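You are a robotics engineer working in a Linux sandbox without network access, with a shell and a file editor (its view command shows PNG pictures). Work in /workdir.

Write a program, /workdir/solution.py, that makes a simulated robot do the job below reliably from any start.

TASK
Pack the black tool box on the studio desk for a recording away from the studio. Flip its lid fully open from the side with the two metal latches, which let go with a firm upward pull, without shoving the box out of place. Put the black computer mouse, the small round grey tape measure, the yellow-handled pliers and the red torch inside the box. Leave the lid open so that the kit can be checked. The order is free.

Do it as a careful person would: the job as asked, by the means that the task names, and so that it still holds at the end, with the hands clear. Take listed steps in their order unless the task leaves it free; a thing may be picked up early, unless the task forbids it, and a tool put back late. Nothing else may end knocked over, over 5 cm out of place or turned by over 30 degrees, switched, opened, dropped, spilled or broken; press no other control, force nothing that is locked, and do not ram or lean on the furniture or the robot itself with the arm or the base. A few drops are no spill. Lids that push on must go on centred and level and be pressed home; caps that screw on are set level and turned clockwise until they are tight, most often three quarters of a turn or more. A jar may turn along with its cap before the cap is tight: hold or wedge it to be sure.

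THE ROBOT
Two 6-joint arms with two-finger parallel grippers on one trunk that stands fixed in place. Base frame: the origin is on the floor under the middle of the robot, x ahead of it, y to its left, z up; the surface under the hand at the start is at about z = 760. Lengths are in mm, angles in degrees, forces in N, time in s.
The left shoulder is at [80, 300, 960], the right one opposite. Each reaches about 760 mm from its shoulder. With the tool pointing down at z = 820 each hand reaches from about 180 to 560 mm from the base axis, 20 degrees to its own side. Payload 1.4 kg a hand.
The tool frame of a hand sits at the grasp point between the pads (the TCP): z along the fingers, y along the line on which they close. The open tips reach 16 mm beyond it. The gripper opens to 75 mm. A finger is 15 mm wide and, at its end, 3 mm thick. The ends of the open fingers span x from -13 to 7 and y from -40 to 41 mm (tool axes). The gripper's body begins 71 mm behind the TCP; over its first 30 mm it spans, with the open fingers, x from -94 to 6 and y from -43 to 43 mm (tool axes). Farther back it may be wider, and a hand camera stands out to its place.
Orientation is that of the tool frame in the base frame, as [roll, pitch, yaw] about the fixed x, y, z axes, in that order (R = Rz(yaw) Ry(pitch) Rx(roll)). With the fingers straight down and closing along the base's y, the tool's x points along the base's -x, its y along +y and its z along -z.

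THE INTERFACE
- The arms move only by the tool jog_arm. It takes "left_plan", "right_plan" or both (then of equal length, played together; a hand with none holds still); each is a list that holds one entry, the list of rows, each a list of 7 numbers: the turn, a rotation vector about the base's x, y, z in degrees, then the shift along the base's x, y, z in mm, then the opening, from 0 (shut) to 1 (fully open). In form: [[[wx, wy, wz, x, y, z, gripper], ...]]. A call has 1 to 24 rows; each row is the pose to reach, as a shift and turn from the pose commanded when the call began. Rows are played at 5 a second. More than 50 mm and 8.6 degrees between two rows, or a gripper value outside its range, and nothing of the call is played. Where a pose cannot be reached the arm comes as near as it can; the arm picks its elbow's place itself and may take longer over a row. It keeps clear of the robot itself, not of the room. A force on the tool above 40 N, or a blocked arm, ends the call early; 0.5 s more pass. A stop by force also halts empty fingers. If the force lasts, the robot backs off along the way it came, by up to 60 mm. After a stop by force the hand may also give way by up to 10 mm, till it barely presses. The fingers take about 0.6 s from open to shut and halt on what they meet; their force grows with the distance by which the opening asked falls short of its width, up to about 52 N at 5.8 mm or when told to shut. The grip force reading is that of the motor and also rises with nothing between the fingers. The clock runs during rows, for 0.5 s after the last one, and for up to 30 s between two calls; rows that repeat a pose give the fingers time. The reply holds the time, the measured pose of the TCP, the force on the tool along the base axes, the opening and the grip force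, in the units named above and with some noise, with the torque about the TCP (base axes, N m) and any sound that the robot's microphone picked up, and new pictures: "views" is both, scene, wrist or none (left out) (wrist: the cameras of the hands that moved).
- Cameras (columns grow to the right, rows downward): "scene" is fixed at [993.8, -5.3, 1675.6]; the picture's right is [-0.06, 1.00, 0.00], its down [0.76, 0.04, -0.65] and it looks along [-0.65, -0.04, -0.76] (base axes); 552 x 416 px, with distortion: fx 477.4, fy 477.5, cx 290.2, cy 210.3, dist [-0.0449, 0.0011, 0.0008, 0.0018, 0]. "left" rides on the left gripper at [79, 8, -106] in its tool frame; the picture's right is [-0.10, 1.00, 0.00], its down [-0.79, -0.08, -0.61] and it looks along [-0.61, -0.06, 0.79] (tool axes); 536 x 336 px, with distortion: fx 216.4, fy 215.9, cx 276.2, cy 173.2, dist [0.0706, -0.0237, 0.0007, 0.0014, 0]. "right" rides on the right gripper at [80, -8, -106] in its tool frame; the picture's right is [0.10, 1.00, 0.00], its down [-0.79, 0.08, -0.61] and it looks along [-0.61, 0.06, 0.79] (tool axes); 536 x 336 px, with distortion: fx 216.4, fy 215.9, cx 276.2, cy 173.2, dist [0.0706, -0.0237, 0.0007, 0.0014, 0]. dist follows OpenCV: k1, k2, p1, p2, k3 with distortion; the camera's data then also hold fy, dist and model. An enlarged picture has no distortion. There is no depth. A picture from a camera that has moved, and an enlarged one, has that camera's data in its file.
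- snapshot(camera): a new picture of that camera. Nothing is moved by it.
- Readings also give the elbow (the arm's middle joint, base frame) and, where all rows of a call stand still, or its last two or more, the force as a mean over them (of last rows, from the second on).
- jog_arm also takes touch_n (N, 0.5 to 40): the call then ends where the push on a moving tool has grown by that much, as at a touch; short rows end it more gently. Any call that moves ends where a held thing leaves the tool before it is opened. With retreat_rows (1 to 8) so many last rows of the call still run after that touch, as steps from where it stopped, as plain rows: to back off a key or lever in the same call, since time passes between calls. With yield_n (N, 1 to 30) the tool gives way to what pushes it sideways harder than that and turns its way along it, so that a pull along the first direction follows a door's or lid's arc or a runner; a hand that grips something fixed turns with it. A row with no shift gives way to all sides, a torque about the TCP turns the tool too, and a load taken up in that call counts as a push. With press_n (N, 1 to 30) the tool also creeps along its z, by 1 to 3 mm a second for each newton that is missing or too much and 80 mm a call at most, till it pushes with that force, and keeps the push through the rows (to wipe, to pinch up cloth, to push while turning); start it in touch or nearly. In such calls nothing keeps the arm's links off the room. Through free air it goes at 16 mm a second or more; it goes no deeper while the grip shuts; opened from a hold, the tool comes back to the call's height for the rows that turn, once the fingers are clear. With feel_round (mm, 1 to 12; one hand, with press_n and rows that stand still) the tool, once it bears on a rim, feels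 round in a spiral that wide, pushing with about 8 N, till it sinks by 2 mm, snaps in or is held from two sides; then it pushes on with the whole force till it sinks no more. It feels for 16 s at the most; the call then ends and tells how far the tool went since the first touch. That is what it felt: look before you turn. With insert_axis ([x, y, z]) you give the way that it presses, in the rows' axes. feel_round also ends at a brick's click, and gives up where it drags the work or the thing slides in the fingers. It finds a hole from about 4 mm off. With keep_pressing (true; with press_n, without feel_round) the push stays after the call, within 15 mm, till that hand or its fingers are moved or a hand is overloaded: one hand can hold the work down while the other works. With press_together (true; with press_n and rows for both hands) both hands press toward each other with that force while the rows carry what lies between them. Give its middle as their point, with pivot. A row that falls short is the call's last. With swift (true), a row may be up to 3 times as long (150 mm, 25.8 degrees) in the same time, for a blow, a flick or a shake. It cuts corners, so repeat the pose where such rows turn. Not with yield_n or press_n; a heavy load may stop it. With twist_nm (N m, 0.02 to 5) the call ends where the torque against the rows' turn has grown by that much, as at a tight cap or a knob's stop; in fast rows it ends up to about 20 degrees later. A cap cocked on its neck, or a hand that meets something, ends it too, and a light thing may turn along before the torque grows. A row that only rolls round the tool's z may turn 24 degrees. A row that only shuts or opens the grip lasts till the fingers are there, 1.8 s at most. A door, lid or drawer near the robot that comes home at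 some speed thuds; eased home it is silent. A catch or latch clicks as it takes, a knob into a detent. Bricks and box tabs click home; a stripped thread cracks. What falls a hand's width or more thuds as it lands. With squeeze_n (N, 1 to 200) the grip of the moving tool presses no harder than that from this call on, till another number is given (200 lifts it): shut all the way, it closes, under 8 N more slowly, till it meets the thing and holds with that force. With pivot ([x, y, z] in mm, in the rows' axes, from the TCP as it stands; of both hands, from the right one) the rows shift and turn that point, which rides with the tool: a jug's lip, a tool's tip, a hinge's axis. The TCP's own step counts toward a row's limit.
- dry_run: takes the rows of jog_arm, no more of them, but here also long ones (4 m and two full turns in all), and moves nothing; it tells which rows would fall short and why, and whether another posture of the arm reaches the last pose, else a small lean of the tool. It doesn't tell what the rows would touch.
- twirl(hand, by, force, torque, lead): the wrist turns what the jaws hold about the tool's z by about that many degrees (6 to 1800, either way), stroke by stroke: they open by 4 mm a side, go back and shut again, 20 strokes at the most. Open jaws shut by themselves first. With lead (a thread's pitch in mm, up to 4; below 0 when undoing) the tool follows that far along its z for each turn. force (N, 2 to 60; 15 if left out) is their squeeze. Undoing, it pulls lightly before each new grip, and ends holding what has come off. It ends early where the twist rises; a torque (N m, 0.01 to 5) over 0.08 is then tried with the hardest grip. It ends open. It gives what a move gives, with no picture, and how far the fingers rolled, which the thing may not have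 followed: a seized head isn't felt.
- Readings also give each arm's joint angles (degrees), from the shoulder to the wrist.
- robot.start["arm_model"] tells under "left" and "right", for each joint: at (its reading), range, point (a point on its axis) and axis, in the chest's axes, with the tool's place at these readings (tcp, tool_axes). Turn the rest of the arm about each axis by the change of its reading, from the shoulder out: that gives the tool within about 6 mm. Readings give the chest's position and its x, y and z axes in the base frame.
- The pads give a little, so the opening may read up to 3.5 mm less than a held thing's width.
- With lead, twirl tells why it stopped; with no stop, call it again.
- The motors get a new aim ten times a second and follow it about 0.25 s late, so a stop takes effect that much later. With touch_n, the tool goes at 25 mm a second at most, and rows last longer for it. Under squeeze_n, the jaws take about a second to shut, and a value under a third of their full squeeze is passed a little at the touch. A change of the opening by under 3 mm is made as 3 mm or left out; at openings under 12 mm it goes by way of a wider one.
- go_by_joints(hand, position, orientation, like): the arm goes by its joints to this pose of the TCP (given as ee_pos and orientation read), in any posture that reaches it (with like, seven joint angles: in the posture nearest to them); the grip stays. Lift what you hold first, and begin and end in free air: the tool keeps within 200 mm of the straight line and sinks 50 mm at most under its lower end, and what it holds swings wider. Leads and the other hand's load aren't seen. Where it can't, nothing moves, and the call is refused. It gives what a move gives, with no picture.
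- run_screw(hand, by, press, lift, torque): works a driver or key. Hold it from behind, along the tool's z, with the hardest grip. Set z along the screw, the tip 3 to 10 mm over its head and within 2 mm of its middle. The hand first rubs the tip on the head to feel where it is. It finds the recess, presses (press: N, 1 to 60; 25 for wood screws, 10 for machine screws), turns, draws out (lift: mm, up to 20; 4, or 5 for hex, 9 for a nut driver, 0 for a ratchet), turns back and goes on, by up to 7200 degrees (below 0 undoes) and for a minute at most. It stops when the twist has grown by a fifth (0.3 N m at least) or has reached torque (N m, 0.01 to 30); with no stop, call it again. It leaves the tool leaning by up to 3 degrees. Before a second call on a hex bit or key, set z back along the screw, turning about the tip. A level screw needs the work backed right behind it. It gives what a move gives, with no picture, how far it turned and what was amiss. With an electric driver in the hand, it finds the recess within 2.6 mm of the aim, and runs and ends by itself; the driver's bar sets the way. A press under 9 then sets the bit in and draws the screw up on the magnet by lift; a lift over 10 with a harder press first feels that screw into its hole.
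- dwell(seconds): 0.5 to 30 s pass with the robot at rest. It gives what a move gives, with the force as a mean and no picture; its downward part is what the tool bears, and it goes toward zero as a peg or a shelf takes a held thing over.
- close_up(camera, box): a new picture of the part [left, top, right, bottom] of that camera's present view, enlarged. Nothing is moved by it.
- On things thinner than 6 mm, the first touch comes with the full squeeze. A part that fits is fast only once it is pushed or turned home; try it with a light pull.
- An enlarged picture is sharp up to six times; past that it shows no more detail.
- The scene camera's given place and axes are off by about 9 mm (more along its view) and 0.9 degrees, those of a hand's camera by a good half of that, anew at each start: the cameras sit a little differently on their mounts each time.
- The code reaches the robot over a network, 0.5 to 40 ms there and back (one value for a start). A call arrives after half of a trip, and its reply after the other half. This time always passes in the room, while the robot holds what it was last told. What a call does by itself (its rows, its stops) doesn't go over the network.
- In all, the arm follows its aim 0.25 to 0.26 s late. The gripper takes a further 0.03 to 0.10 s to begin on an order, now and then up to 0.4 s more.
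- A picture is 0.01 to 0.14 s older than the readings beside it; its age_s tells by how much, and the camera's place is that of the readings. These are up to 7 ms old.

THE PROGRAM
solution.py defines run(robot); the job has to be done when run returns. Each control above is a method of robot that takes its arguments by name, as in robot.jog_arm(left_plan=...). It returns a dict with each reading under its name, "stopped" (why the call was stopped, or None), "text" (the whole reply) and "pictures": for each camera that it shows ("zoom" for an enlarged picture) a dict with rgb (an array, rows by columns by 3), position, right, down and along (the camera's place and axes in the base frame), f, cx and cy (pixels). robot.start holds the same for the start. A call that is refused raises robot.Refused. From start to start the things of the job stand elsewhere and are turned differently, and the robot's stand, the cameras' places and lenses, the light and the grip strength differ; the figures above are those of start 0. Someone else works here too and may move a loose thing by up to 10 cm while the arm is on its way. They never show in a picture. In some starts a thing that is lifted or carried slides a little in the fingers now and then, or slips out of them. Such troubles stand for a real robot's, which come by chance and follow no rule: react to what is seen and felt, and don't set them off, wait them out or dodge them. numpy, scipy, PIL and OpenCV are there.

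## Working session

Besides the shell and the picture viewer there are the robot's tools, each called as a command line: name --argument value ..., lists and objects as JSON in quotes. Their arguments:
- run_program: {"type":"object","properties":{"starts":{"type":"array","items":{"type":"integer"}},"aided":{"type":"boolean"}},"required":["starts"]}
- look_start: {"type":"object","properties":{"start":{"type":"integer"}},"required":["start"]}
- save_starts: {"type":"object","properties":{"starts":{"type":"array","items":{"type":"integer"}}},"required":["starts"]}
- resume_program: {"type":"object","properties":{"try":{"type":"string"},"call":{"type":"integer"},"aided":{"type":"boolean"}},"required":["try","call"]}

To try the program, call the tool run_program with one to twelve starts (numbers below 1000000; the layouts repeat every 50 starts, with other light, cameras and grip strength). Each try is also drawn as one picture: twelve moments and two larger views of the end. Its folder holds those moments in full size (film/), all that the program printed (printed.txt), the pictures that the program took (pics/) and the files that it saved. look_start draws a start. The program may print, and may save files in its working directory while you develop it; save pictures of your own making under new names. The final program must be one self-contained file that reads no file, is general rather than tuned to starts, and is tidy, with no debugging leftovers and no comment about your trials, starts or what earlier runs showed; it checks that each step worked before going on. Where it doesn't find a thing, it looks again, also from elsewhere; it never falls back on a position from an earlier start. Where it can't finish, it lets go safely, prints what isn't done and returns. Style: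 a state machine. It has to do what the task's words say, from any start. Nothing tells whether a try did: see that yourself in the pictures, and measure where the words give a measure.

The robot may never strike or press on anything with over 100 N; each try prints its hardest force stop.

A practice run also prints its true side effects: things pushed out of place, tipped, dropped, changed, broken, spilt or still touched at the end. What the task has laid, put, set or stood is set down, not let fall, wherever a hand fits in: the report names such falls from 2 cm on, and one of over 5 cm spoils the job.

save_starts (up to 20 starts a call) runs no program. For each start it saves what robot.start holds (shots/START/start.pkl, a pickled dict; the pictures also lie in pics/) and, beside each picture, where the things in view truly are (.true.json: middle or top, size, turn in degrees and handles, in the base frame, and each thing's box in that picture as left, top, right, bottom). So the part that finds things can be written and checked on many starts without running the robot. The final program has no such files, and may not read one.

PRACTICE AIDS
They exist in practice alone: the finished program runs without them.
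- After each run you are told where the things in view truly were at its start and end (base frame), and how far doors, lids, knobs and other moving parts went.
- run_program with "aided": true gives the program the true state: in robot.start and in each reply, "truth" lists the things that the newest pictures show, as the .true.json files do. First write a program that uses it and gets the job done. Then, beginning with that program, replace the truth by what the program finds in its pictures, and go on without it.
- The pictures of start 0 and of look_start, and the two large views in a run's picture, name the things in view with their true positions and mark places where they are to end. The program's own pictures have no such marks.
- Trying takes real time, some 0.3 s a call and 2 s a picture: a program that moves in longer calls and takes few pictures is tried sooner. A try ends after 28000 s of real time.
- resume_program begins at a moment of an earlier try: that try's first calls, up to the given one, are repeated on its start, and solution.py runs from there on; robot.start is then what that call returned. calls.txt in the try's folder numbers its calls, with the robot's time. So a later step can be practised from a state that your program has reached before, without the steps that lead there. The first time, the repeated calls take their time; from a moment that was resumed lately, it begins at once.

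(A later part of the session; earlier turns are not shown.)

```bash
cd /workdir; cat dev/p5_things.py; cat dev/p2c_find.py
```

```text
# -------------------------------------------------------------- the things

class Kind:
    """A kind of thing: its look, the score that shows it is there, its bulk and how it is gripped.

    The grip is `width` wide, at `height`, within `along` of the middle, and may lean sideways by `lean`.
    The fingers shut with `squeeze` newtons while their tips bear on the desk with `press`.
    """

    def __init__(self, name, look, sure, balls, width, height, along, lean, weight, squeeze, press):
        self.name, self.look, self.sure, self.balls = name, look, sure, np.array(balls, float)
        self.width, self.height, self.along, self.lean, self.weight = width, height, along, lean, weight
        self.squeeze, self.press, self.opening, self.near = squeeze, press, min(width + 26, OPEN), 0.2

    def fits(self, width):
        return abs(width - self.width) < 12


PLIERS = Kind("pliers", Look(pliers_shape(), "yellow"), 0.52,
              [(x, y, 8, 8) for x in (-78, -50, -22, 6) for y in (-20, 20)] + [(x, 0, 8, 8) for x in (35, 58, 80)],
              46, 8, (-12, 8), 4, 2.0, 45, 3.0)
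TORCH = Kind("torch", Look(torch_shape(), "red"), 0.42,
             [(x, 0, 15 + (x + 70) / 30, 15) for x in (-68, -45, -22, 0, 22)] + [(45, 0, 22, 22), (64, 0, 22, 22)],
             31, 17, (-22, 14), 30, 1.7, 45, 1.0)
MOUSE = Kind("mouse", Look(mouse_shape(), clear=(78, 54)), 0.38,
             [(x, y, 19, 19) for x in (-37, -12, 12, 37) for y in (-12, 12)], 63, 17, (-10, 6), 8, 1.0, 28, 1.5)
TAPE = Kind("tape measure", Look(tape_shape(), clear=(58, 40)), 0.34,
            [(x, y, z, 6) for x in (-29, 29) for y in (-10, 10) for z in (6, 61)] + [(x, 0, z, 16) for x in (-17, 17) for z in (17, 50)],
            32, 36, (-4, 4), 12, 1.5, 40, 0.0)
KINDS = [PLIERS, TORCH, MOUSE, TAPE]
REGION = (170, -560), (720, 440)


class Thing:
    """A thing of the kit and where it is thought to be."""

    def __init__(self, kind):
        self.kind, self.forms, self.place, self.tries, self.missed = kind, [kind], None, 0, []
        self.seen = self.waits = self.held = self.packed = False

    @property
    def frame(self):
        return np.append(self.place[:2], DESK + self.packed * Box.FLOOR), about(2, self.place[2])

    def doubt(self, place):
        """What a place loses in score for each time that the thing was sought there in vain."""
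        return 0.05 * sum(np.linalg.norm(place[:2] - missed[:2]) < 15 for missed in self.missed)

    def solids(self):
        return [Balls(pose_of(self.frame, self.kind.balls[:, :3])[0], self.kind.balls[:, 3] + 1)]


def backed(tcp, axes, back, up=0.0):
    """A pose drawn back along the fingers and raised."""
    return tcp - axes[..., 2] * np.asarray(back)[..., None] + up * UP, axes


def comfort(count, checks):
    """A score for the least of several margins; a check is made only on rows that the earlier ones left some hope."""
    margin = np.full(count, 18.0)
    for check in checks:
        rows = np.flatnonzero(margin > -15)
        if len(rows):
            margin[rows] = np.minimum(margin[rows], check(rows))
        margin[margin <= -15] -= 5
    return np.interp(margin, (-400, -12, 0, 4, 12, 18), (-450, -60, -12, 4, 16, 20))


def hand_margin(side, tcp, axes, opening, solids):
    """The arm's room in mm at poses; the fingertips may come closer to things than the rest, and touch the desk."""
    hand = hand_balls(opening)
    tips = tcp[:, None] + hand[:12, :3] @ np.swapaxes(axes, 1, 2)
    return np.minimum(room_and_gap(side, inverse(side, tcp, axes), hand[12:], solids),
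                      gap(tips, hand[:12, 3], [solid for solid in solids if solid is not DESK_TOP]) + 5)


class Reach:
    """Poses (x, y, z in the box; yaw, tilt, lean) in which a hand gets deep into the open box."""

    LOW, HIGH = (-170, -75, 0, -190, -45, -50), (170, 75, 125, 190, 72, 50)

    def __init__(self, box, side, solids):
        def score(x):
            tcp, axes = self.pose(box, x)
            margin = hand_margin(side, tcp, axes, 55, solids + box.solids())
            return 2 * np.minimum(margin, 12) - 0.6 * np.maximum(x[:, 2], 20) - 0.1 * abs(x[:, 5])

        points = RANDOM.uniform(self.LOW, self.HIGH, (120000, 6))
        points = points[joint_room(inverse(side, *self.pose(box, points))) > -1][:6000]
        points = np.vstack([points, self.LOW])
        points = points[peaks(points, score(points), 35, 120)]
        points, values = polish(score, points, (20, 12, 14, 10, 9, 9), 8, 24, self.LOW, self.HIGH)
        self.points = points[values > values.max() - 22]

    @staticmethod
    def pose(box, x):
        return pose_of(box.frame, x[..., :3])[0], tool_axes(*x[..., 3:].T)


class Move:
    """A way for one hand to take a thing and to set it down elsewhere.

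    Its first choices are the grip: which way round, tilt, lean, place along the thing, and the height to look from.
    """

    WAY_OUT = ((0, 0), (22, 0), (22, 45))

    def __init__(self, thing, side, solids):
        self.thing, self.kind, self.side, self.solids = thing, thing.kind, side, solids
        self.low = (-1, -50, -self.kind.lean, self.kind.along[0], 35)
        self.high = (1, 62, self.kind.lean, self.kind.along[1], 90)
        self.choice, self.value, self.anywhere, self.early = None, -np.inf, False, False

    def grip(self, choices):
        """TCP and tool axes in the thing's frame."""
        flip, tilt, lean, along = choices.T[:4]
        axes = tool_axes(180 * (flip > 0), tilt, lean)
        point = np.multiply.outer(along, (1, 0, 0)) + self.kind.height * UP
        return backed(point, axes, straddle(point, axes, self.kind.width + 8, 1.5))

    def hold(self):
        return pose_of(self.thing.frame, *self.grip(self.choice))

    def load(self, choices):
        """Centres of the held thing's balls in the tool frame."""
        tcp, axes = self.grip(choices)
        return (self.kind.balls[:, :3] - tcp[..., None, :]) @ axes

    def strain(self, choices):
        _, tilt, lean, along, hover = choices.T[:5]
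        low, high = self.kind.along
        return ((tilt - 5) / 22) ** 2 + 4 * (lean / self.kind.lean) ** 2 + 8 * ((along - (low + high) / 2) / (high - low)) ** 2 + (90 - hover) / 20

    def pick_checks(self, frame, choices, solids):
        def check(rows, share, opening):
            return hand_margin(self.side, *backed(tcp[rows], axes[rows], share * choices[rows, 4]), opening, solids)

        tcp, axes = pose_of(frame, *self.grip(choices))
        return [functools.partial(check, share=share, opening=self.kind.opening if share < 1 else OPEN) for share in (0, 1, 0.5)]

    def place_checks(self, tcp, axes, load):
        def check(rows, back, up):
            at, turned = backed(tcp[rows], axes[rows], back, up)
            centres = at[:, None] + load[rows] @ np.swapaxes(turned, 1, 2)
            return np.minimum(hand_margin(self.side, at, turned, self.kind.width + 12, self.solids),
                              gap(centres, self.kind.balls[:, 3], hard) + 6)

        hard = [solid for solid in self.solids if isinstance(solid, Solid) and solid is not DESK_TOP]
        return [functools.partial(check, back=back, up=up) for back, up in self.WAY_OUT]

    def picks(self, choices):
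        return [] if self.anywhere else self.pick_checks(self.thing.frame, choices, self.solids)

    def seek(self, targets, low, high, spread):
        """Search all choices, starting from the given targets and from the grips that are within reach."""
        low, high = np.array(self.low + low, float), np.array(self.high + high, float)
        grips = RANDOM.uniform(self.low, self.high, (1500, 5))
        values = comfort(len(grips), self.picks(grips)) - self.strain(grips) / 2
        if values.max() > -45:
            grips = grips[values > values.max() - 16]
            points = np.clip(np.c_[grips[RANDOM.choice(len(grips), len(targets))], targets], low, high)
            spread = np.r_[0.3, 10, 0.3 * self.kind.lean, 6, 12, spread]
            points = points[peaks(points / spread, self.score(points), 3, 16)]
            points = polish(self.score, points, spread, 7, 36, low, high)[0]
            self.choice, self.value = climb(self.score, points, 0.5 * spread, 8, 4, 200, low, high)


class Packing(Move):
    """Into the open box; its further choices are the hand's pose there."""

    WAY_OUT = ((0, 0), (22, 0), (22, 50), (22, 110))

    def __init__(self, thing, side, solids, box, reach, packed, anywhere=False):
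        super().__init__(thing, side, solids + box.solids())
        self.box, self.packed, self.anywhere = box, packed, anywhere
        spread = np.array([14, 10, 8, 7, 7, 6])
        targets = reach.points[RANDOM.choice(len(reach.points), 4000)]
        targets = targets + RANDOM.normal(size=targets.shape) * spread * RANDOM.uniform(0, 1.5, (len(targets), 1))
        self.seek(targets, Reach.LOW, Reach.HIGH, spread)

    def target(self, choices):
        """The hand's pose, raised till the thing clears the box's floor and what lies there, and the thing's fall."""
        (tcp, axes), radii = Reach.pose(self.box, choices[..., 5:]), self.kind.balls[:, 3]
        centres = tcp[..., None, :] + self.load(choices) @ np.swapaxes(axes, -1, -2)
        floor = DESK + self.box.FLOOR
        rise = np.maximum((floor + radii - centres[..., 2]).max(-1), straddle(tcp, axes, self.kind.width + 8, floor) * -axes[..., 2, 2])
        for other in self.packed:
            offsets = other.centres - centres[..., None, :]
            overlap = (radii[:, None] + other.radii) ** 2 - (offsets[..., :2] ** 2).sum(-1)
            rise = np.maximum(rise, np.where(overlap > 0, offsets[..., 2] + np.sqrt(abs(overlap)), 0).max((-1, -2)))
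        return tcp + rise[..., None] * UP, axes, centres[..., 2].mean(-1) + rise - floor - self.kind.balls[:, 2].mean()

    def score(self, choices):
        tcp, axes, fall = self.target(choices)
        load, (origin, turned) = self.load(choices), self.box.frame
        inside = abs((tcp[:, None] + load @ np.swapaxes(axes, 1, 2) - origin) @ turned)[..., :2]
        checks = [lambda rows: (self.box.INSIDE - inside - self.kind.balls[:, 3:]).min((1, 2)) + 9]
        checks += self.place_checks(tcp, axes, load) + self.picks(choices)
        if self.kind is TAPE:
            fall = fall + np.interp(abs(choices[:, 10] - choices[:, 2]), (10, 25), (0, 17))
        cost = np.interp(fall, (0, 15, 34, 44, 200), (0, 6, 17, 32, 400))
        depth = 0.012 * abs(tcp[:, 1] - arm_base(self.side)[1])
        return comfort(len(choices), checks) - self.strain(choices) - cost + depth


class Staging(Move):
    """To a spot on the desk from which a packing move can take it; its further choices are that place."""

    def __init__(self, thing, side, solids, brink, packing, early=False):
        super().__init__(thing, side, solids)
        self.brink, self.packing, self.early = brink, packing, early
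        low, high = (200, -420, -190), (600, 300, 190)
        self.seek(RANDOM.uniform(low, high, (9000, 3)), low, high, (20, 20, 12))

    def spot(self, choices):
        return np.concatenate([choices[..., 5:7], DESK + 0 * choices[..., 7:]], -1), about(2, choices[..., 7])

    def target(self, choices):
        return (*pose_of(self.spot(choices), *self.grip(choices)), 0.0)

    def score(self, choices):
        (origin, turned), packing = self.spot(choices), self.packing
        centres = origin[:, None] + self.kind.balls[:, :3] @ np.swapaxes(turned, 1, 2)
        others = [solid for solid in packing.solids + self.solids if solid is not DESK_TOP]
        checks = [lambda rows: gap(centres, self.kind.balls[:, 3], others) - 8,
                  lambda rows: np.minimum(gap(centres[rows], -20, [self.brink]), self.brink.distance(origin[rows]) - 28)]
        checks += packing.pick_checks((origin, turned), np.tile(packing.choice, (len(choices), 1)), packing.solids)
        checks += self.place_checks(*self.target(choices)[:2], self.load(choices))
        checks += self.picks(choices)
        return comfort(len(choices), checks) - self.strain(choices) - 0.008 * np.linalg.norm(choices[:, 5:7] - self.thing.place[:2], axis=1)


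# ------------------------------------------------------------------ shapes
# A thing's frame has its origin on the surface under it and x along its length.

def arc(centre, radius, plane, start=0, end=360):
    angle = np.radians(np.linspace(start, end, 25))
    return np.array(centre) + radius * (np.outer(np.cos(angle), np.eye(3)[plane[0]]) + np.outer(np.sin(angle), np.eye(3)[plane[1]]))


def fourfold(*pieces):
    return mirrored(mirrored(np.vstack(pieces), 0), 1)


def mouse_shape():
    core = np.vstack([arc((29, 0, 10), 11, (0, 1), 0, 90), [(5, 10, 17)], arc((-24.3, 0, 16), 13.8, (0, 1), 90, 180)])
    outline = edge(core, lambda p: p * [1, 1, 0] - np.clip(p, [-24.3, 0, 0], [29, 0, 0]), 16, 0, step=8)
    wheel = edge([(17.5, 0, 32.5), (17.5, 3.7, 32.5), (36, 3.7, 29.5), (36, 0, 29.5)], UP, limit=0.3, step=5)
    return mirrored(np.vstack([outline, wheel]), 1)


def tape_shape():
    hub = np.array([0, 0, 33.5])
    rim = edge(arc(hub + [0, 16, 0], 25, (0, 2), -50, 230), lambda p: unit((p - hub) * [1, 0, 1]) + [0, 1, 0], 4.5, 0.5, step=14)
    face = edge(arc(hub + [0, 17.5, 0], 28, (0, 2)), (0, 1, 0), limit=0.25, step=14)
    ends = [edge([hub - [0, 12, 0], hub + [0, 12, 0]], (s, 0, 0), 34.3, 0.3, step=8) for s in (-1, 1)]
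    return np.vstack([mirrored(np.vstack([rim, face]), 1)] + ends)


def torch_shape():
    return mirrored(np.vstack([edge([(-78, 0, 15), (18, 0, 18.5)], (0, 1, 0), 16, 0, step=16),
                               edge([(45, 0, 22), (80, 0, 22)], (0, 1, 0), 22.5, 0, step=12),
                               edge([(-76, 0, 15), (-76, 12, 15)], (-1, 0, 0), 8, 0, step=6),
                               edge([(74, 0, 22), (74, 18, 22)], (1, 0, 0), 10, 0, step=9)]), 1)


def pliers_shape():
    grips = [edge([(-80, 20.5, 8), (-35, 20.7, 8), (12, 15.4, 8)], (0, s, 0), 7.9, 0, step=16) for s in (-1, 1)]
    return mirrored(np.vstack(grips + [edge([(-83.6, 16.5, 8), (-83.6, 24.5, 8)], (-1, 0, 0), 2, 0, step=4),
                                       edge([(16.4, 10.4, 8), (16.4, 19.4, 8)], (1, 0, 0), 2, 0, step=4)]), 1)


# The box's x runs along its hinge, its y from the latches to the hinge.
BODY_EDGES = fourfold(edge([(0, 98.5, 0), (120, 98.5, 0)], (0, 1, 0), step=30),
                      edge([(193.5, 0, 0), (193.5, 80, 0)], (1, 0, 0), step=27),
                      edge([(178, 81.8, 15), (183.3, 87.1, 120)], (1, 1, 0), 16.7, 0.6, step=26),
                      edge([(0, 103.9, 123), (85, 103.9, 123)], (0, 1, 0), step=21),
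                      edge([(150, 103.9, 123), (180, 103.9, 123)], (0, 1, 0), step=30),
                      edge([(198.6, 0, 123), (198.6, 85, 123)], (1, 0, 0), step=21))
LID_EDGES = fourfold(edge([(0, 92.3, 161.7), (175, 92.3, 161.7)], (0, 1, 1), 10.9, 0.6, step=25),
                     edge([(187.7, 0, 161.7), (187.7, 80, 161.7)], (1, 0, 1), 10.9, 0.6, step=20),
                     edge([(99.7, 0, 178.4), (99.7, 55, 178.4)], UP, step=27),
                     edge([(179.7, 0, 178.4), (179.7, 55, 178.4)], UP, step=27),
                     edge([(108, 63.7, 178.4), (170, 63.7, 178.4)], UP, step=21),
                     edge([(0, 5.5, 191.5), (60, 5.5, 191.5)], (0, 1, 0), 5.5, 0.4, step=12))
RIM_EDGES = fourfold(edge([(0, 102.5, 123.5), (180, 102.5, 123.5)], UP, limit=0.2, step=20),
                     edge([(197.5, 0, 123.5), (197.5, 85, 123.5)], UP, limit=0.2, step=14))
OPEN_LID_EDGES = np.vstack([LID_EDGES, RIM_EDGES * np.where(np.arange(11) == 8, -1, 1)])
LATCH_EDGES = mirrored(np.vstack([
    edge([(94, -105.5, 108), (132, -105.5, 108), (132, -105.5, 143), (94, -105.5, 143), (94, -105.5, 108)], (0, -1, 0), step=12),
    edge([(0, -101, 129), (32, -101, 129)], (0, -1, 0.3), step=12),
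    edge([(110, 104.4, 125), (148, 104.4, 125)], (0, 1, 0.3), step=6)]), 0)


# ----------------------------------------------------------------- finding

def frames(places, level=DESK):
    """Origins and axes of places given as (x, y, yaw)."""
    return np.c_[places[:, :2], np.full(len(places), level)], about(2, places[:, 2])


def agreement(shape, channel, sigma, views, origins, axes, screens=(), margin=15):
    """For each pose, how well the views bear the shape out; a few strong edges count less than a whole outline."""
    found, shown = total = np.zeros((2, len(origins), len(shape)), np.float32)
    middles = origins + apply(axes, shape[:, :3].mean(0))
    for view in views:
        seen = np.flatnonzero(view.shows(middles, screens, margin))
        for part in np.split(seen, np.arange(1500, len(seen), 1500)) if len(seen) else ():
            total[:, part] += edge_support(shape, origins[part], axes[part], view, view.field(channel, sigma))
    support = 1 - np.exp(-4 * np.maximum(found / (shown + 0.05), -0.2))
    return (support * np.sqrt(shown)).sum(1) / (np.sqrt(shown).sum(1) + 0.35 * len(shape))


class Look:
    """How a kind of thing shows in pictures; `clear` are the half sizes of an oval of plain desk round it."""

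    def __init__(self, shape, channel="grey", clear=None, step=(9, 9, 15)):
        self.shape, self.channel, self.step = shape, channel, np.array(step, float)
        self.ring = None if clear is None else arc((0, 0, 0), 1, (0, 1))[1::2] * (*clear, 0)

    def clutter(self, views, origins, axes, screens):
        total = np.tile([0.3, 1.0], (len(origins), 1))
        for view in views if self.ring is not None else ():
            seen = np.flatnonzero(view.shows(origins + 20 * UP, screens))
            for part in np.split(seen, np.arange(9000, len(seen), 9000)) if len(seen) else ():
                pixels = view.pixels(origins[part, None] + self.ring @ np.swapaxes(axes[part], 1, 2))
                total[part] += cv2.remap(view.busy, pixels, None, cv2.INTER_LINEAR).sum(1)
        return np.maximum(total[:, 0] / total[:, 1] - 0.3, 0)

    def score(self, views, places, sigma, screens=(), level=DESK, tidy=0.6):
        poses = frames(places, level)
        value = agreement(self.shape[::1 + (sigma > 2)], self.channel, sigma, views, *poses, screens)
        return value - tidy * self.clutter(views, *poses, screens) if tidy else value

    def refine(self, views, places, screens=(), level=DESK, keep=8):
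        """The best distinct places (x, y, yaw) near the given ones, with their scores, best first."""
        for sigma, spread, count in ((1.2, 0.6 * self.step, 3 * keep), (0.6, 2.0, keep)):
            places = polish(lambda x: self.score(views, x, sigma, screens, level, 0), places, spread, 5, 40)[0]
            values = self.score(views, places, sigma, screens, level)
            best = np.argsort(-values)[:count] if sigma > 1 else peaks(places[:, :2], values, 40, count)
            places, values = places[best], values[best]
        return list(zip(places, values))

    def adjust(self, views, place):
        """The best place very near a known one, and its score."""
        bounds = place - (14, 14, 4), place + (14, 14, 4)
        for sigma, spread in ((1.2, (7, 7, 2)), (0.6, (2, 2, 1))):
            place = climb(lambda x: self.score(views, x, sigma, tidy=0), place[None], spread, 5, 6, 100, *bounds)[0]
        return place, self.score(views, place[None], 0.6)[0]

    def locate(self, views, low, high, screens=(), level=DESK, tries=60, allowed=None):
        """The best places between two corners that lie outside the screens."""
        places = grid(*map(np.arange, (*low, 0), (*np.add(high, 1), 180), self.step))
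        places = places[allowed(places)] if allowed else places
        for screen in screens:
            places = places[screen.distance(frames(places, level + 10)[0]) > 10]
        if not len(places):
            return [(np.zeros(3), -1.0)]
        values = self.score(views, places, 2.5, screens, level, 0.4)
        places = places[peaks(places[:, :2], values, 3 * self.step[0], tries)]
        reverse = 2 * apply(about(2, places[:, 2]), self.shape[:, :3].mean(0) * (1, 1, 0)) + (0, 0, 180)
        return self.refine(views, np.vstack([places, places + reverse]), screens, level)


def round_shape(rings, walls):
    """An upright vessel from its rings (height, radius) and straight walls (from, to, radius)."""
    return np.vstack([edge(arc((0, 0, z), r, (0, 1)), UP, limit=-2, step=14) for z, r in rings]
                     + [edge([(0, 0, a), (0, 0, b)], (s, 0, 0), r, -1, step=14) for a, b, r in walls for s in (-1, 1)])


def desk_brink(views):
    """The space off the desk's near edge."""
    line = edge([(0, -420, 0), (0, 340, 0)], UP, limit=-2, step=25)
    places = grid(np.arange(150, 380, 2), [0], np.arange(-8, 8, 0.4))
    x, _, yaw = places[np.argmax(agreement(line, "grey", 1.2, views, *frames(places), margin=900) + places[:, 0] / 1000)]
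    return Solid(apply(about(2, yaw), (-500, 0, 0)) + (x, 0, DESK), (500, 2000, 500), about(2, yaw))


BOX_LOOK = Look(np.vstack([BODY_EDGES, LID_EDGES]), step=(14, 14, 5))
CUP_LOOK = Look(round_shape([(92, 38)], [(8, 88, 38)]), step=(7, 7, 180))
BOTTLE_LOOK = Look(round_shape([(212, 15)], [(10, 150, 32), (195, 212, 15)]), step=(7, 7, 180))
```

```bash
cd /workdir; grep -v '^CK\|^ck' runs/051_start7/printed.txt | cut -c1-220 | head -150
```

```text
== 0 survey t 0
matches 563 box [571.6  -8.9 267.9] 0.59
brink 229.47 -4.4
pliers [ 392.  -440.9  297.8] 0.73 [ 7.  -3.1  1.2]
torch [321.5   6.6 235.7] 0.79 [3.5 0.4 0.3]
mouse [ 566.5 -395.3   42.6] 0.55 [ 9.5  7.3 -6.6]
tape measure [342.6 233.  249.4] 0.58 [-1.6  1.   1.6]
== 48 unlatch t 85
lift left 18 [ -0.6 -15.2 -19.7 -12.8   0.8] 17 Knock [  1.5   9.    8.6 -88.9] 9
  call 61 STOP row 5 (left hand): the arm was blocked
unlatch: the hands were stopped short
== 71 recover t 159
  adrift left [ 0.4 -1.3  3.1]
  adrift right [ 0.5  1.  -0.8]
box fit [3.3 0.4 0.3] 1.04 0.39 0
== 84 unlatch t 180
lift left 18 [ -0.3 -16.4 -19.6 -12.5   2.1] 17 Knock [  0.4   8.8   7.6 -89. ] 9
107 blow 0 width 21.8 | lid -0.0 z 1 1 box [ 17.7 -22.5] 3.0
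  call 132 STOP row 3 (right hand): the force on the tool passed its limit at 40 N
133 blow 1 width 21.8 | lid 2.5 z 1 10 box [20. 10.] 3.0
unlatch: the hands were stopped short
== 136 recover t 277
  anchor left [ -7.2  -7.  -16.1] [-0.3  2.8 -1.2]
  adrift left [-0.   0.5  7. ]
  adrift right [0.2 0.9 2.8]
box fit [4.6 5.7 0.7] 3.31 0.4 0
== 148 unlatch t 294
lift right 18 [  0.7 -17.7 -17.2 -11.7  -6.5] 17 Knock [ 1.3 -9.6  7.6 85.7] 9
  pull 7 rise 9 22.3
  pull 9 rise 14 22.3
172 set back [-3.5  8.6  2.2] latched False | lid 2.5 z 1 10 box [13.  3.] 3.0
box fit [ 0.6  5.3 -0. ] 1.87 0.42 0.25
== 179 open_lid t 363
lift left 103 [ -0.6 -20.6 -14.2  14.6   4.1] 15 None
  pull 7 rise 9 22.3
  pull 9 rise 15 22.3
196 lifted 22.3 [ 3.1 -2.   3. ] | lid 100.1 z 1 203 box [13.  3.] 3.0
201 left | lid 105.0 z 1 199 box [13.  3.] 3.0
box fit [-5.9  0.5  1.3] 102.64 0.29 0.17
box fit [ 5.4 -0.5 -0.8] 107.06 0.33 0.22
214 end | lid 105.0 z 1 199 box [13.   3.2] 3.0
pliers Packing right [  -0.8   18.    -1.     2.    45.7 -105.1   30.7   55.3   90.    46.9    1.2] -12.38 fall 33.38
torch Packing right [   0.5   15.3  -21.1    2.1   81.4 -105.3   -6.8   54.1   86.1   47.1   -5. ] -13.56 fall 34.62
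mouse Packing right [  -0.     7.9   -2.     2.    88.1 -113.4   12.4   57.1   87.1   43.3   -1.7] -9.06 fall 33.15
tape measure Packing right [   0.8   28.8   -5.4   -1.2   89.2 -118.6   16.1   56.8   88.8   40.9   -1.7] -0.56 fall 16.6
  hover [ 4.1  2.8 -1.1] 0.39 rival [-0.  -0.   0.1] 0.4 true z [ 0. 67.] tilt 1 [-5.7 -1.8  2.6]
  down [-0.5  0.9 -0.4] 24.1
  grip 31.7 [8.1 2.7 5.2]
  over 31.7 true z [138. 224.] tilt 17 
  set 31.7 [-1.8 -0.8  0.5] true z [ 16. 103.] tilt 19 
  left true z [ 4. 71.] tilt 1 [ 9.6  1.2 -0. ]
  spot 2 True tape measure [  5.9  -3.6 185.5] 0.38 true z [ 4. 71.] tilt 1 [  3.8   4.8 174.4]
  spot 3 True tape measure [  6.5  -2.8 367.1] 0.4 true z [ 4. 71.] tilt 1 [ 3.2  4.  -7.1]
pliers Packing right [  -0.5   19.9    3.    -0.7   81.4 -106.   -47.6   48.2   80.9   48.    -8.1] -15.9 fall 35.33
  hover [-1.7 -4.4 -0.2] 0.56 rival [-8.7 15.4 -0.6] 0.45 true z [-2. 17.] tilt 1 [8.7 1.4 1.3]
  down [ 2.7 -1.1  1.5] 121.78
  grip 0.0 [ 3.9 -1.6  2.6]
pick: the pliers is not in the hand
== 272 recover t 593
box fit [-7.9 -0.8  2.2] 105.62 0.32 0.2
torch Packing left [ -0.3   7.6  22.8   6.1  84.1 107.1  41.7  40.  -75.6  40.1 -13.3] -8.13 fall 34.19
  hover [-2.  -6.5  0.6] 0.5 rival [14.7 22.2  0.3] 0.49 true z [ 0. 44.] tilt 0 [ 5.5  6.9 -0.3]
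  down [-1.3 -0.5 -1.1] 124.38
  grip 28.6 [-1.1 -0.8  0.3]
  over 28.1 true z [112. 253.] tilt 45 
  set 28.1 [0.8 4.  7.9] true z [ -6. 131.] tilt 43 
  left true z [-7. 57.] tilt 36 [12.2 13.9  0.6]
  spot 2 True torch [ 11.5   3.  362. ] 0.52 true z [-7. 57.] tilt 36 [ 0.8 10.9 -1.4]
mouse Staging right [ -0.1   7.   -3.1  -1.2  90.  291.3 139.1  81. ] -11.38 fall 0.0
  hover [ 4.1 -1.1 -3.1] 0.36 rival [ 0.4 -0.3 -3.2] 0.41 true z [ 0. 38.] tilt 0 [ 5.4  8.4 -3.5]
  down [1.5 1.9 3.9] 40.78
  grip 59.3 [1.9 2.5 4. ]
  over 55.2 true z [ 63. 105.] tilt 3 
  set 55.2 [0.1 0.1 2.5] true z [-1. 40.] tilt 3 
  left true z [ 0. 38.] tilt 0 [ -1.5 -13.2   1.3]
  spot 2 False mouse [  8.6 -12.4  -4.1] 0.42 true z [ 0. 38.] tilt 0 [-10.2  -0.8   5.4]
  spot 3 False mouse [ -2.3 -10.6 184.1] 0.46 true z [ 0. 38.] tilt 0 [  0.7  -2.6 177.3]
mouse Packing left [  0.6 -30.7   5.3  -9.8  83.6 130.4  -2.   68.9 -83.3  33.8   4. ] -5.18 fall 33.68
  hover [-0.7 -1.8  3. ] 0.4 rival [  -3.8   -1.4 -189.8] 0.54 true z [ 0. 38.] tilt 0 [  1.4  -0.8 174.2]
== 357 find t 763
  spot 2 False mouse [   4.    -2.4 -178.5] 0.51 true z [ 0. 38.] tilt 0 [-3.3 -0.2 -4.2]
== 364 find t 776
  spot 2 False pliers [ 103.9   77.  -288.2] 0.36 true z [-2. 17.] tilt 1 [ -75.2   10.4 -146.5]
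  spot 3 False pliers [103.1  73.7  69.7] 0.38 true z [-2. 17.] tilt 1 [ -74.4   13.7 -144.4]
  spot 4 False pliers [ 102.9   73.6 -290.3] 0.39 true z [-2. 17.] tilt 1 [ -74.2   13.8 -144.4]
  spot 2 True pliers [ 104.6  612.1 -188.2] 0.24 true z [-2. 17.] tilt 1 [ -75.9 -164.7  113.5]
  spot 3 True pliers [ 150.1  538.3 -187.3] 0.23 true z [-2. 17.] tilt 1 [-121.4  -91.   112.6]
  spot 4 True pliers [ 150.   538.3 -187.5] 0.22 true z [-2. 17.] tilt 1 [-121.3  -90.9  112.8]
  spot 2 False pliers [ 18.   79.  -76.7] 0.34 true z [-2. 17.] tilt 1 [10.7  8.4  2. ]
  spot 3 False pliers [  44.2  152.1 -254.2] 0.34 true z [-2. 17.] tilt 1 [-15.5 -64.7 179.5]
  spot 4 False pliers [102.1  73.7  70. ] 0.39 true z [-2. 17.] tilt 1 [ -73.4   13.6 -144.7]
  spot 2 False pliers [334.    2.9 -30.3] 0.29 true z [-2. 17.] tilt 1 [ 54.7  84.5 -44.3]
  spot 3 False pliers [306.2  -5.5 -32.4] 0.33 true z [-2. 17.] tilt 1 [ 82.5  92.9 -42.3]
  spot 4 False pliers [  5.8 108.1 -74.6] 0.3 true z [-2. 17.] tilt 1 [ 22.9 -20.7  -0.1]
  spot 2 False pliers [-174.   388.5  -34.8] 0.17 true z [-2. 17.] tilt 1 [-157.3   58.9  -39.9]
  spot 2 False pliers [378.2 445.2 -20.7] 0.23 true z [-2. 17.] tilt 1 [ 10.5   2.2 -53.9]
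  spot 3 False pliers [ 371.3  473.8 -202.8] 0.25 true z [-2. 17.] tilt 1 [ 17.4 -26.4 128.1]
  spot 4 False pliers [370.9 377.8 -33. ] 0.26 true z [-2. 17.] tilt 1 [ 17.8  69.5 -41.6]
  spot 2 False pliers [-83.6 787.3 -29.9] 0.3 true z [-2. 17.] tilt 1 [112.3  20.1 -44.7]
  spot 3 False pliers [-83.6 786.1 -30.6] 0.32 true z [-2. 17.] tilt 1 [112.3  21.3 -44.1]
  spot 4 False pliers [ -82.6  853.1 -205.2] 0.34 true z [-2. 17.] tilt 1 [111.3 -45.7 130.6]
  spot 2 False pliers [ 160.9  846.1 -209.9] 0.33 true z [-2. 17.] tilt 1 [-132.2  -38.7  135.2]
  spot 3 False pliers [ 161.5  853.5 -210. ] 0.32 true z [-2. 17.] tilt 1 [-132.8  -46.1  135.3]
  spot 4 False pliers [160.6 785.2 -26. ] 0.37 true z [-2. 17.] tilt 1 [-131.9   22.2  -48.7]
The pliers is not to be seen.
mouse Packing left [  0.6 -21.    5.7  -9.2  77.6 122.2 -13.6  58.6 -83.4  38.9   5.7] -3.7 fall 32.46
  hover [-5.5  3.7 -4. ] 0.46 rival [ 0.4  1.2 -1.2] 0.47 true z [ 0. 38.] tilt 0 [ 2.2 -3.9 -0.2]
  down [ 0.3 -1.1  1.9] 111.48
  grip 61.4 [ 0.3 -1.7  2.4]
  over 61.4 true z [127. 247.] tilt 63 
  set 61.4 [-0.7 -0.2  3.9] true z [ -1. 118.] tilt 62 
  left true z [ 4. 42.] tilt 0 [27.9 -9.3  1.8]
  spot 2 True mouse [ 20.9 -20.  185.1] 0.44 true z [ 4. 42.] tilt 0 [  7.   10.7 176.7]
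  spot 3 True mouse [-34.6 -29.2  17.8] 0.38 true z [ 4. 42.] tilt 0 [ 62.5  19.9 -16. ]
  spot 4 True mouse [ 23.6 -12.7   1.9] 0.4 true z [ 4. 42.] tilt 0 [ 4.3  3.4 -0.1]
== 500 find t 1046
  spot 2 False pliers [100.6  78.4  73.4] 0.31 true z [-2. 17.] tilt 1 [ -71.9    9.  -148. ]
  spot 3 False pliers [ 105.2   75.9 -289.8] 0.36 true z [-2. 17.] tilt 1 [ -76.5   11.5 -144.9]
  spot 4 False pliers [ 104.2   75.3 -289. ] 0.39 true z [-2. 17.] tilt 1 [ -75.5   12.1 -145.7]
  spot 2 True pliers [ 147.   540.7 -184.2] 0.25 true z [-2. 17.] tilt 1 [-118.3  -93.3  109.6]
  spot 3 True pliers [ 147.4  543.  -185.3] 0.25 true z [-2. 17.] tilt 1 [-118.7  -95.6  110.6]
  spot 4 True pliers [ 138.8  563.  -186. ] 0.25 true z [-2. 17.] tilt 1 [-110.1 -115.7  111.4]
  spot 2 False pliers [ 17.5  79.7 -77.4] 0.31 true z [-2. 17.] tilt 1 [11.2  7.7  2.8]
  spot 3 False pliers [104.1  74.2  69.5] 0.35 true z [-2. 17.] tilt 1 [ -75.4   13.2 -144.1]
  spot 4 False pliers [102.2  73.7  69.6] 0.38 true z [-2. 17.] tilt 1 [ -73.5   13.7 -144.3]
  spot 2 False pliers [  73.4  128.1 -249.2] 0.38 true z [-2. 17.] tilt 1 [-44.7 -40.7 174.6]
  spot 3 False pliers [ 24.2  79.6 -77. ] 0.4 true z [-2. 17.] tilt 1 [4.5 7.8 2.3]
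  spot 4 False pliers [ 24.6  79.5 -76.2] 0.38 true z [-2. 17.] tilt 1 [4.1 7.8 1.5]
  spot 2 False pliers [  46.6  287.1 -239.1] 0.18 true z [-2. 17.] tilt 1 [-17.9 160.2 164.4]
  spot 2 False pliers [387.3 372.3 -24.2] 0.32 true z [-2. 17.] tilt 1 [  1.4  75.1 -50.5]
  spot 3 False pliers [ 363.4  475.9 -205.4] 0.27 true z [-2. 17.] tilt 1 [ 25.3 -28.6 130.7]
  spot 4 False pliers [387.2 344.2 -25.9] 0.24 true z [-2. 17.] tilt 1 [  1.5 103.2 -48.7]
  spot 2 False pliers [ -84.4  853.4 -206.8] 0.29 true z [-2. 17.] tilt 1 [113.1 -46.1 132.1]
  spot 3 False pliers [-84.6 786.2 -30.4] 0.32 true z [-2. 17.] tilt 1 [113.3  21.2 -44.3]
  spot 4 False pliers [ -83.8  852.7 -206.7] 0.34 true z [-2. 17.] tilt 1 [112.5 -45.3 132.1]
  spot 2 False pliers [161.4 783.8 -25.3] 0.36 true z [-2. 17.] tilt 1 [-132.7   23.5  -49.4]
  spot 3 False pliers [161.2 783.9 -25.8] 0.37 true z [-2. 17.] tilt 1 [-132.5   23.5  -48.9]
  spot 4 False pliers [161.3 783.9 -25.8] 0.35 true z [-2. 17.] tilt 1 [-132.6   23.4  -48.9]
The pliers is not to be seen.
== 592 finish t 1231
box fit [-2.1  2.7  0.4] 102.87 0.28 0.19
box fit [ 0.7 -0.4 -1.3] 105.01 0.35 0.23
== 608 done t 1287
Not done: the pliers is not in the box.
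```

```bash
cd /workdir; grep -v '^CK\|^ck' runs/051_start10/printed.txt | cut -c1-200 | head -90; cat dev/eps.py; cat dev/t63.py
```

```text
== 0 survey t 0
matches 1149 box [636.2  82.3 278.5] 0.6
brink 266.99 -3.6
pliers [ 337.8 -333.3  280.2] 0.8 [ 4.2 -2.7 -0.2]
torch [398.   29.7 272.6] 0.73 [10.  -0.7  0.4]
mouse [ 549.2 -232.7  285.6] 0.61 [ 8.8 -0.3  8.4]
tape measure [369.8 163.1  20.5] 0.63 [ 9.2 -1.1 -0.5]
== 48 unlatch t 85
lift left 18 [ -0.2 -17.2 -23.  -14.8   2.8] 17 Knock [  -0.1    9.9    8.3 -117.5] 9
  call 76 STOP row 5 (left hand): the arm was blocked
  call 87 STOP row 2 (right hand): the force on the tool passed its limit at 40 N
88 blow 0 width 21.7 | lid -0.0 z 1 1 box [19.2  0.2] 2.0
unlatch: the hands were stopped short
== 91 recover t 188
  anchor left [ -4.6 -13.   -6.6] [-1.5  1.6 -2. ]
  adrift left [-3.  -1.3  5.7]
  adrift right [1.7 1.7 7.1]
box fit [2.6 2.1 2.3] 1.71 0.43 0
== 105 unlatch t 214
lift left 18 [ -0.2 -21.2 -20.6 -13.2   1.3] 17 Knock [  -2.6    9.6    8.4 -117.8] 9
  pull 11 rise 8 20.9
  call 138 STOP row 3 (right hand): the force on the tool passed its limit at 40 N
139 blow 1 width 21.7 | lid 2.2 z 1 9 box [25.7  7.6] 4.0
unlatch: the hands were stopped short
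== 142 recover t 286
  anchor left [ -6.6 -10.8 -14.7] [-1.2  2.6 -1.9]
  adrift left [-1.5 -0.2  3.8]
  adrift right [1.2 0.2 3.9]
box fit [3.2 3.3 1.1] 4.0 0.39 0
== 155 unlatch t 304
lift left 18 [ -0.2 -24.  -18.8 -11.3   1.1] 17 Knock [  -1.2   10.     8.7 -117.4] 9
  pull 9 rise 12 22.0
  call 174 STOP row 5 (left hand): the arm was blocked
184 blow 2 width 22.0 | lid 2.7 z 1 11 box [ 22.3 -11.2] 4.0
unlatch: the hands were stopped short
== 187 recover t 367
  adrift left [ 4.1 -4.3  6.7]
  adrift right [-0.5  3.3 -2.3]
box fit [3.5 3.9 1.7] 4.0 0.42 0
== 199 unlatch t 383
lift left 18 [ -0.9 -22.5 -20.5 -11.8   2.9] 17 Knock [  -1.3    9.4    8.5 -117.3] 9
  pull 7 rise 10 22.0
  pull 9 rise 15 22.0
221 set back [4.6 6.4 2.1] latched False | lid 2.4 z 1 10 box [ 6.8 -7.4] 2.0
box fit [ 4.3  1.1 -0. ] 4.0 0.43 0.2
== 227 open_lid t 438
lift left 103 [ -0.8 -20.3 -22.9  13.5   3.1] 14 None
  pull 7 rise 9 21.9
  pull 9 rise 14 21.9
243 lifted 22.4 [1.3 0.2 2. ] | lid 99.8 z 1 203 box [ 6.9 -6.4] 2.0
  call 244 left  SHORT (row 1: the arm can't take that pose from this posture; short by 0.0 mm and 3.0 degrees)
  call 245 left  SHORT (row 3: joint 4 at its end (1 is at the shoulder); short by 6.0 mm and 1.0 degrees)
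248 left | lid 105.0 z 1 199 box [ 6.9 -6.4] 2.0
box fit [-11.7   1.    0.1] 102.3 0.24 0.16
box fit [ 2.1  0.3 -0.5] 106.84 0.28 0.17
261 end | lid 105.0 z 1 199 box [ 7.  -6.3] 2.0
pliers Packing left [ -0.9  48.6   1.8  -1.7  90.  108.  -11.2  23.  -80.3  47.1  10.7] -41.89 fall 3.5
torch Packing left [ -1.   13.2  23.3  12.3  87.2 106.4   3.   11.6 -80.9  52.   10.5] -26.13 fall 40.85
mouse Staging right [   1.    13.1   -0.2   -1.7   90.   330.9 -165.2 -121.8] -28.18 fall 0.0
tape measure Packing left [ -0.5  33.8   0.2   1.   86.2 127.3  35.1  74.  -75.4  43.7   2.8] -10.53 fall 33.87
pliers Staging right [  -0.8    5.3    0.    -2.    90.   312.  -191.5  -64.2] -36.37 fall 0.0
torch Packing left [ -0.5  20.3  25.5  13.8  84.4  99.9  22.3  70.7 -78.   55.5   1.4] -23.16 fall 38.02
mouse Staging right [   0.9   11.2   -1.2    0.    90.   300.4 -171.7 -121.4] -28.72 fall 0.0
tape measure Packing left [ -0.4  33.8  -1.3   1.1  81.3 106.   23.6  73.7 -78.6  53.3   2.7] -12.37 fall 33.45
  hover [8.6 0.5 4. ] 0.34 rival [-5.1 -4.8 -9.8] 0.3 true z [ 0. 67.] tilt 1 [ 0.5 -1.5 -4.5]
  down [ 2.   1.5 -0.5] 130.8
  grip 31.7 [1.  0.6 0. ]
  call 288 left  SHORT (row 9: the arm can't take that pose from this posture; short by 20.0 mm and 3.0 degrees)
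put: the left arm met something on its way
== 288 recover t 635
  call 289 left  SHORT (row 1: the arm can't take that pose from this posture; short by 9.0 mm and 4.0 degrees)
  over 31.7 true z [ 76. 145.] tilt 1 
  set 31.7 [-3.8 -2.8 12.8] true z [10. 78.] tilt 1 
  left true z [ 0. 67.] tilt 1 [ 6.6 -0.8 -6.9]
box fit [-16.   -1.6   1.3] 101.03 0.27 0.16
  anchor left [-2.6 -1.9 18.2] [-0.8 -0.6 -1.6]
box fit [49.7  8.4  0.1] 105.45 0.33 0.15
pliers Staging right [   0.     4.3   -0.1   -2.2   90.   305.1 -119.8  -75.4] -47.48 fall 0.0
torch Packing left [ -1.   12.8  26.    7.8  90.  167.2  10.4  61.7  -6.8  35.7 -30.3] -32.93 fall 30.2
mouse Staging right [   0.6   11.     0.2   -2.    90.   394.3 -185.5 -175.6] -50.47 fall 0.0
== 317 find t 685
  spot 2 False tape measure [ -3.3   1.3 171.6] 0.46 true z [ 0. 67.] tilt 1 [   9.9   -2.1 -178.6]
tape measure Staging left [  0.8  21.7  -0.3   0.1  89.8 338.3 179.6 107.2] -35.18 fall 0.0
pliers Staging right [   0.5    5.5   -0.    -2.    90.   313.3 -153.1 -140.7] -49.13 fall 0.0
torch Packing left [ -0.5  10.3  26.   13.2  59.6 167.4 -16.4  32.2 -12.4  43.  -26.2] -35.6 fall 31.08
  hover [ 0.7 10.  -0.2] 0.54 rival [0.  3.5 0.6] 0.53 true z [ 0. 44.] tilt 0 [  9.3 -10.7   0.6]
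  down [-2.6  2.4 -0.6] 111.17
  grip 28.9 [-2.   2.4  0.9]
  over 28.9 true z [110. 245.] tilt 62 
  held up [13.6 -3.9 38.4] true z [ 51. 198.] tilt 66 
# episodes of hand-camera views from run logs
from off import *
import io
def load(run):
    st,log=pickle.load(open('../runs/%s/log.pkl'%run,'rb')); ck=pickle.load(open('../runs/%s/ckpt.pkl'%run,'rb'))
    def job(b):
        class U(pickle.Unpickler):
            def persistent_load(s,p): return None if p in('robot','view') else st if p=='reply' else globals()[p[6:]] if p.startswith('class:') else [k for k in KINDS if k.name==p[5:]][0]
            def find_class(s,m,n): return globals()[n] if n in globals() and isinstance(globals()[n],type) else super().find_class(m,n)
        return U(io.BytesIO(b)).load()
    base=ck[0][0]; out=[]; T={t['name']:t for t in st.get('truth',[])}; reply=st
    cks=[(c[0],c[1],job(c[2])) for c in ck]
    for i,(n,kw,r) in enumerate(log):
        c=base+i+1; T={**T,**{t['name']:t for t in r.get('truth',[])}}
        if n in('jog_arm','dwell'): reply=r
        if n=='snapshot' and kw['camera']!='scene':
            k=[x for x in cks if x[0]<c][-1]; J=k[2][0]; side=kw['camera']
            if k[1]=='survey': continue
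            v=View(side,{**reply,'pictures':r['pictures']}); cal=J.arms[side].calibration; v.position,v.axes=cal.camera(v,cal.values)
            out.append(dict(call=c,ck=k[0],state=k[1],job=J,T0=k[2][2],T=T,view=v))
    return out
from eps import *
def draw(v,kind,place,col,level=DESK,im=None):
    o,a=frames(np.array([place],float),level); px,n,w=project_edges(kind.look.shape,o,a,v)
    im=cv2.resize((255*(v.rgb/255)**0.7).astype(np.uint8),None,fx=1.4,fy=1.4,interpolation=cv2.INTER_CUBIC) if im is None else im
    for p,ww in zip(px[0],w[0]):
        if ww>0: cv2.circle(im,tuple((p*1.4).round().astype(int).tolist()),1,col,-1)
    return im
if __name__=='__main__':
    V=[v for v in load('044_start16') if 499<=v['call']<=511]
    T=V[-1]['T']['computer mouse']; tp=[*T['centre'][:2],T['yaw']+90]; print(tp,[v['call'] for v in V]); J=V[-1]['job']
    m=[t for t in J.things if t.kind is MOUSE][0]; print(m.place,J.box.place)
    fp=m.place+[-72.5,83.7,65.5]
    ims=[draw(v['view'],MOUSE,tp,(0,255,0),im=draw(v['view'],MOUSE,fp,(255,0,0))) for v in V]
    ims.append(ims[0]*0)
    cv2.imwrite('../view/v.png',np.vstack([np.hstack(ims[:2]),np.hstack(ims[2:4])])[...,::-1])
    for i in (0,1,2): print(MOUSE.look.score([V[i]['view']],np.array([fp]),0.6),MOUSE.look.adjust([V[i]['view']],np.array(tp,float)))
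```

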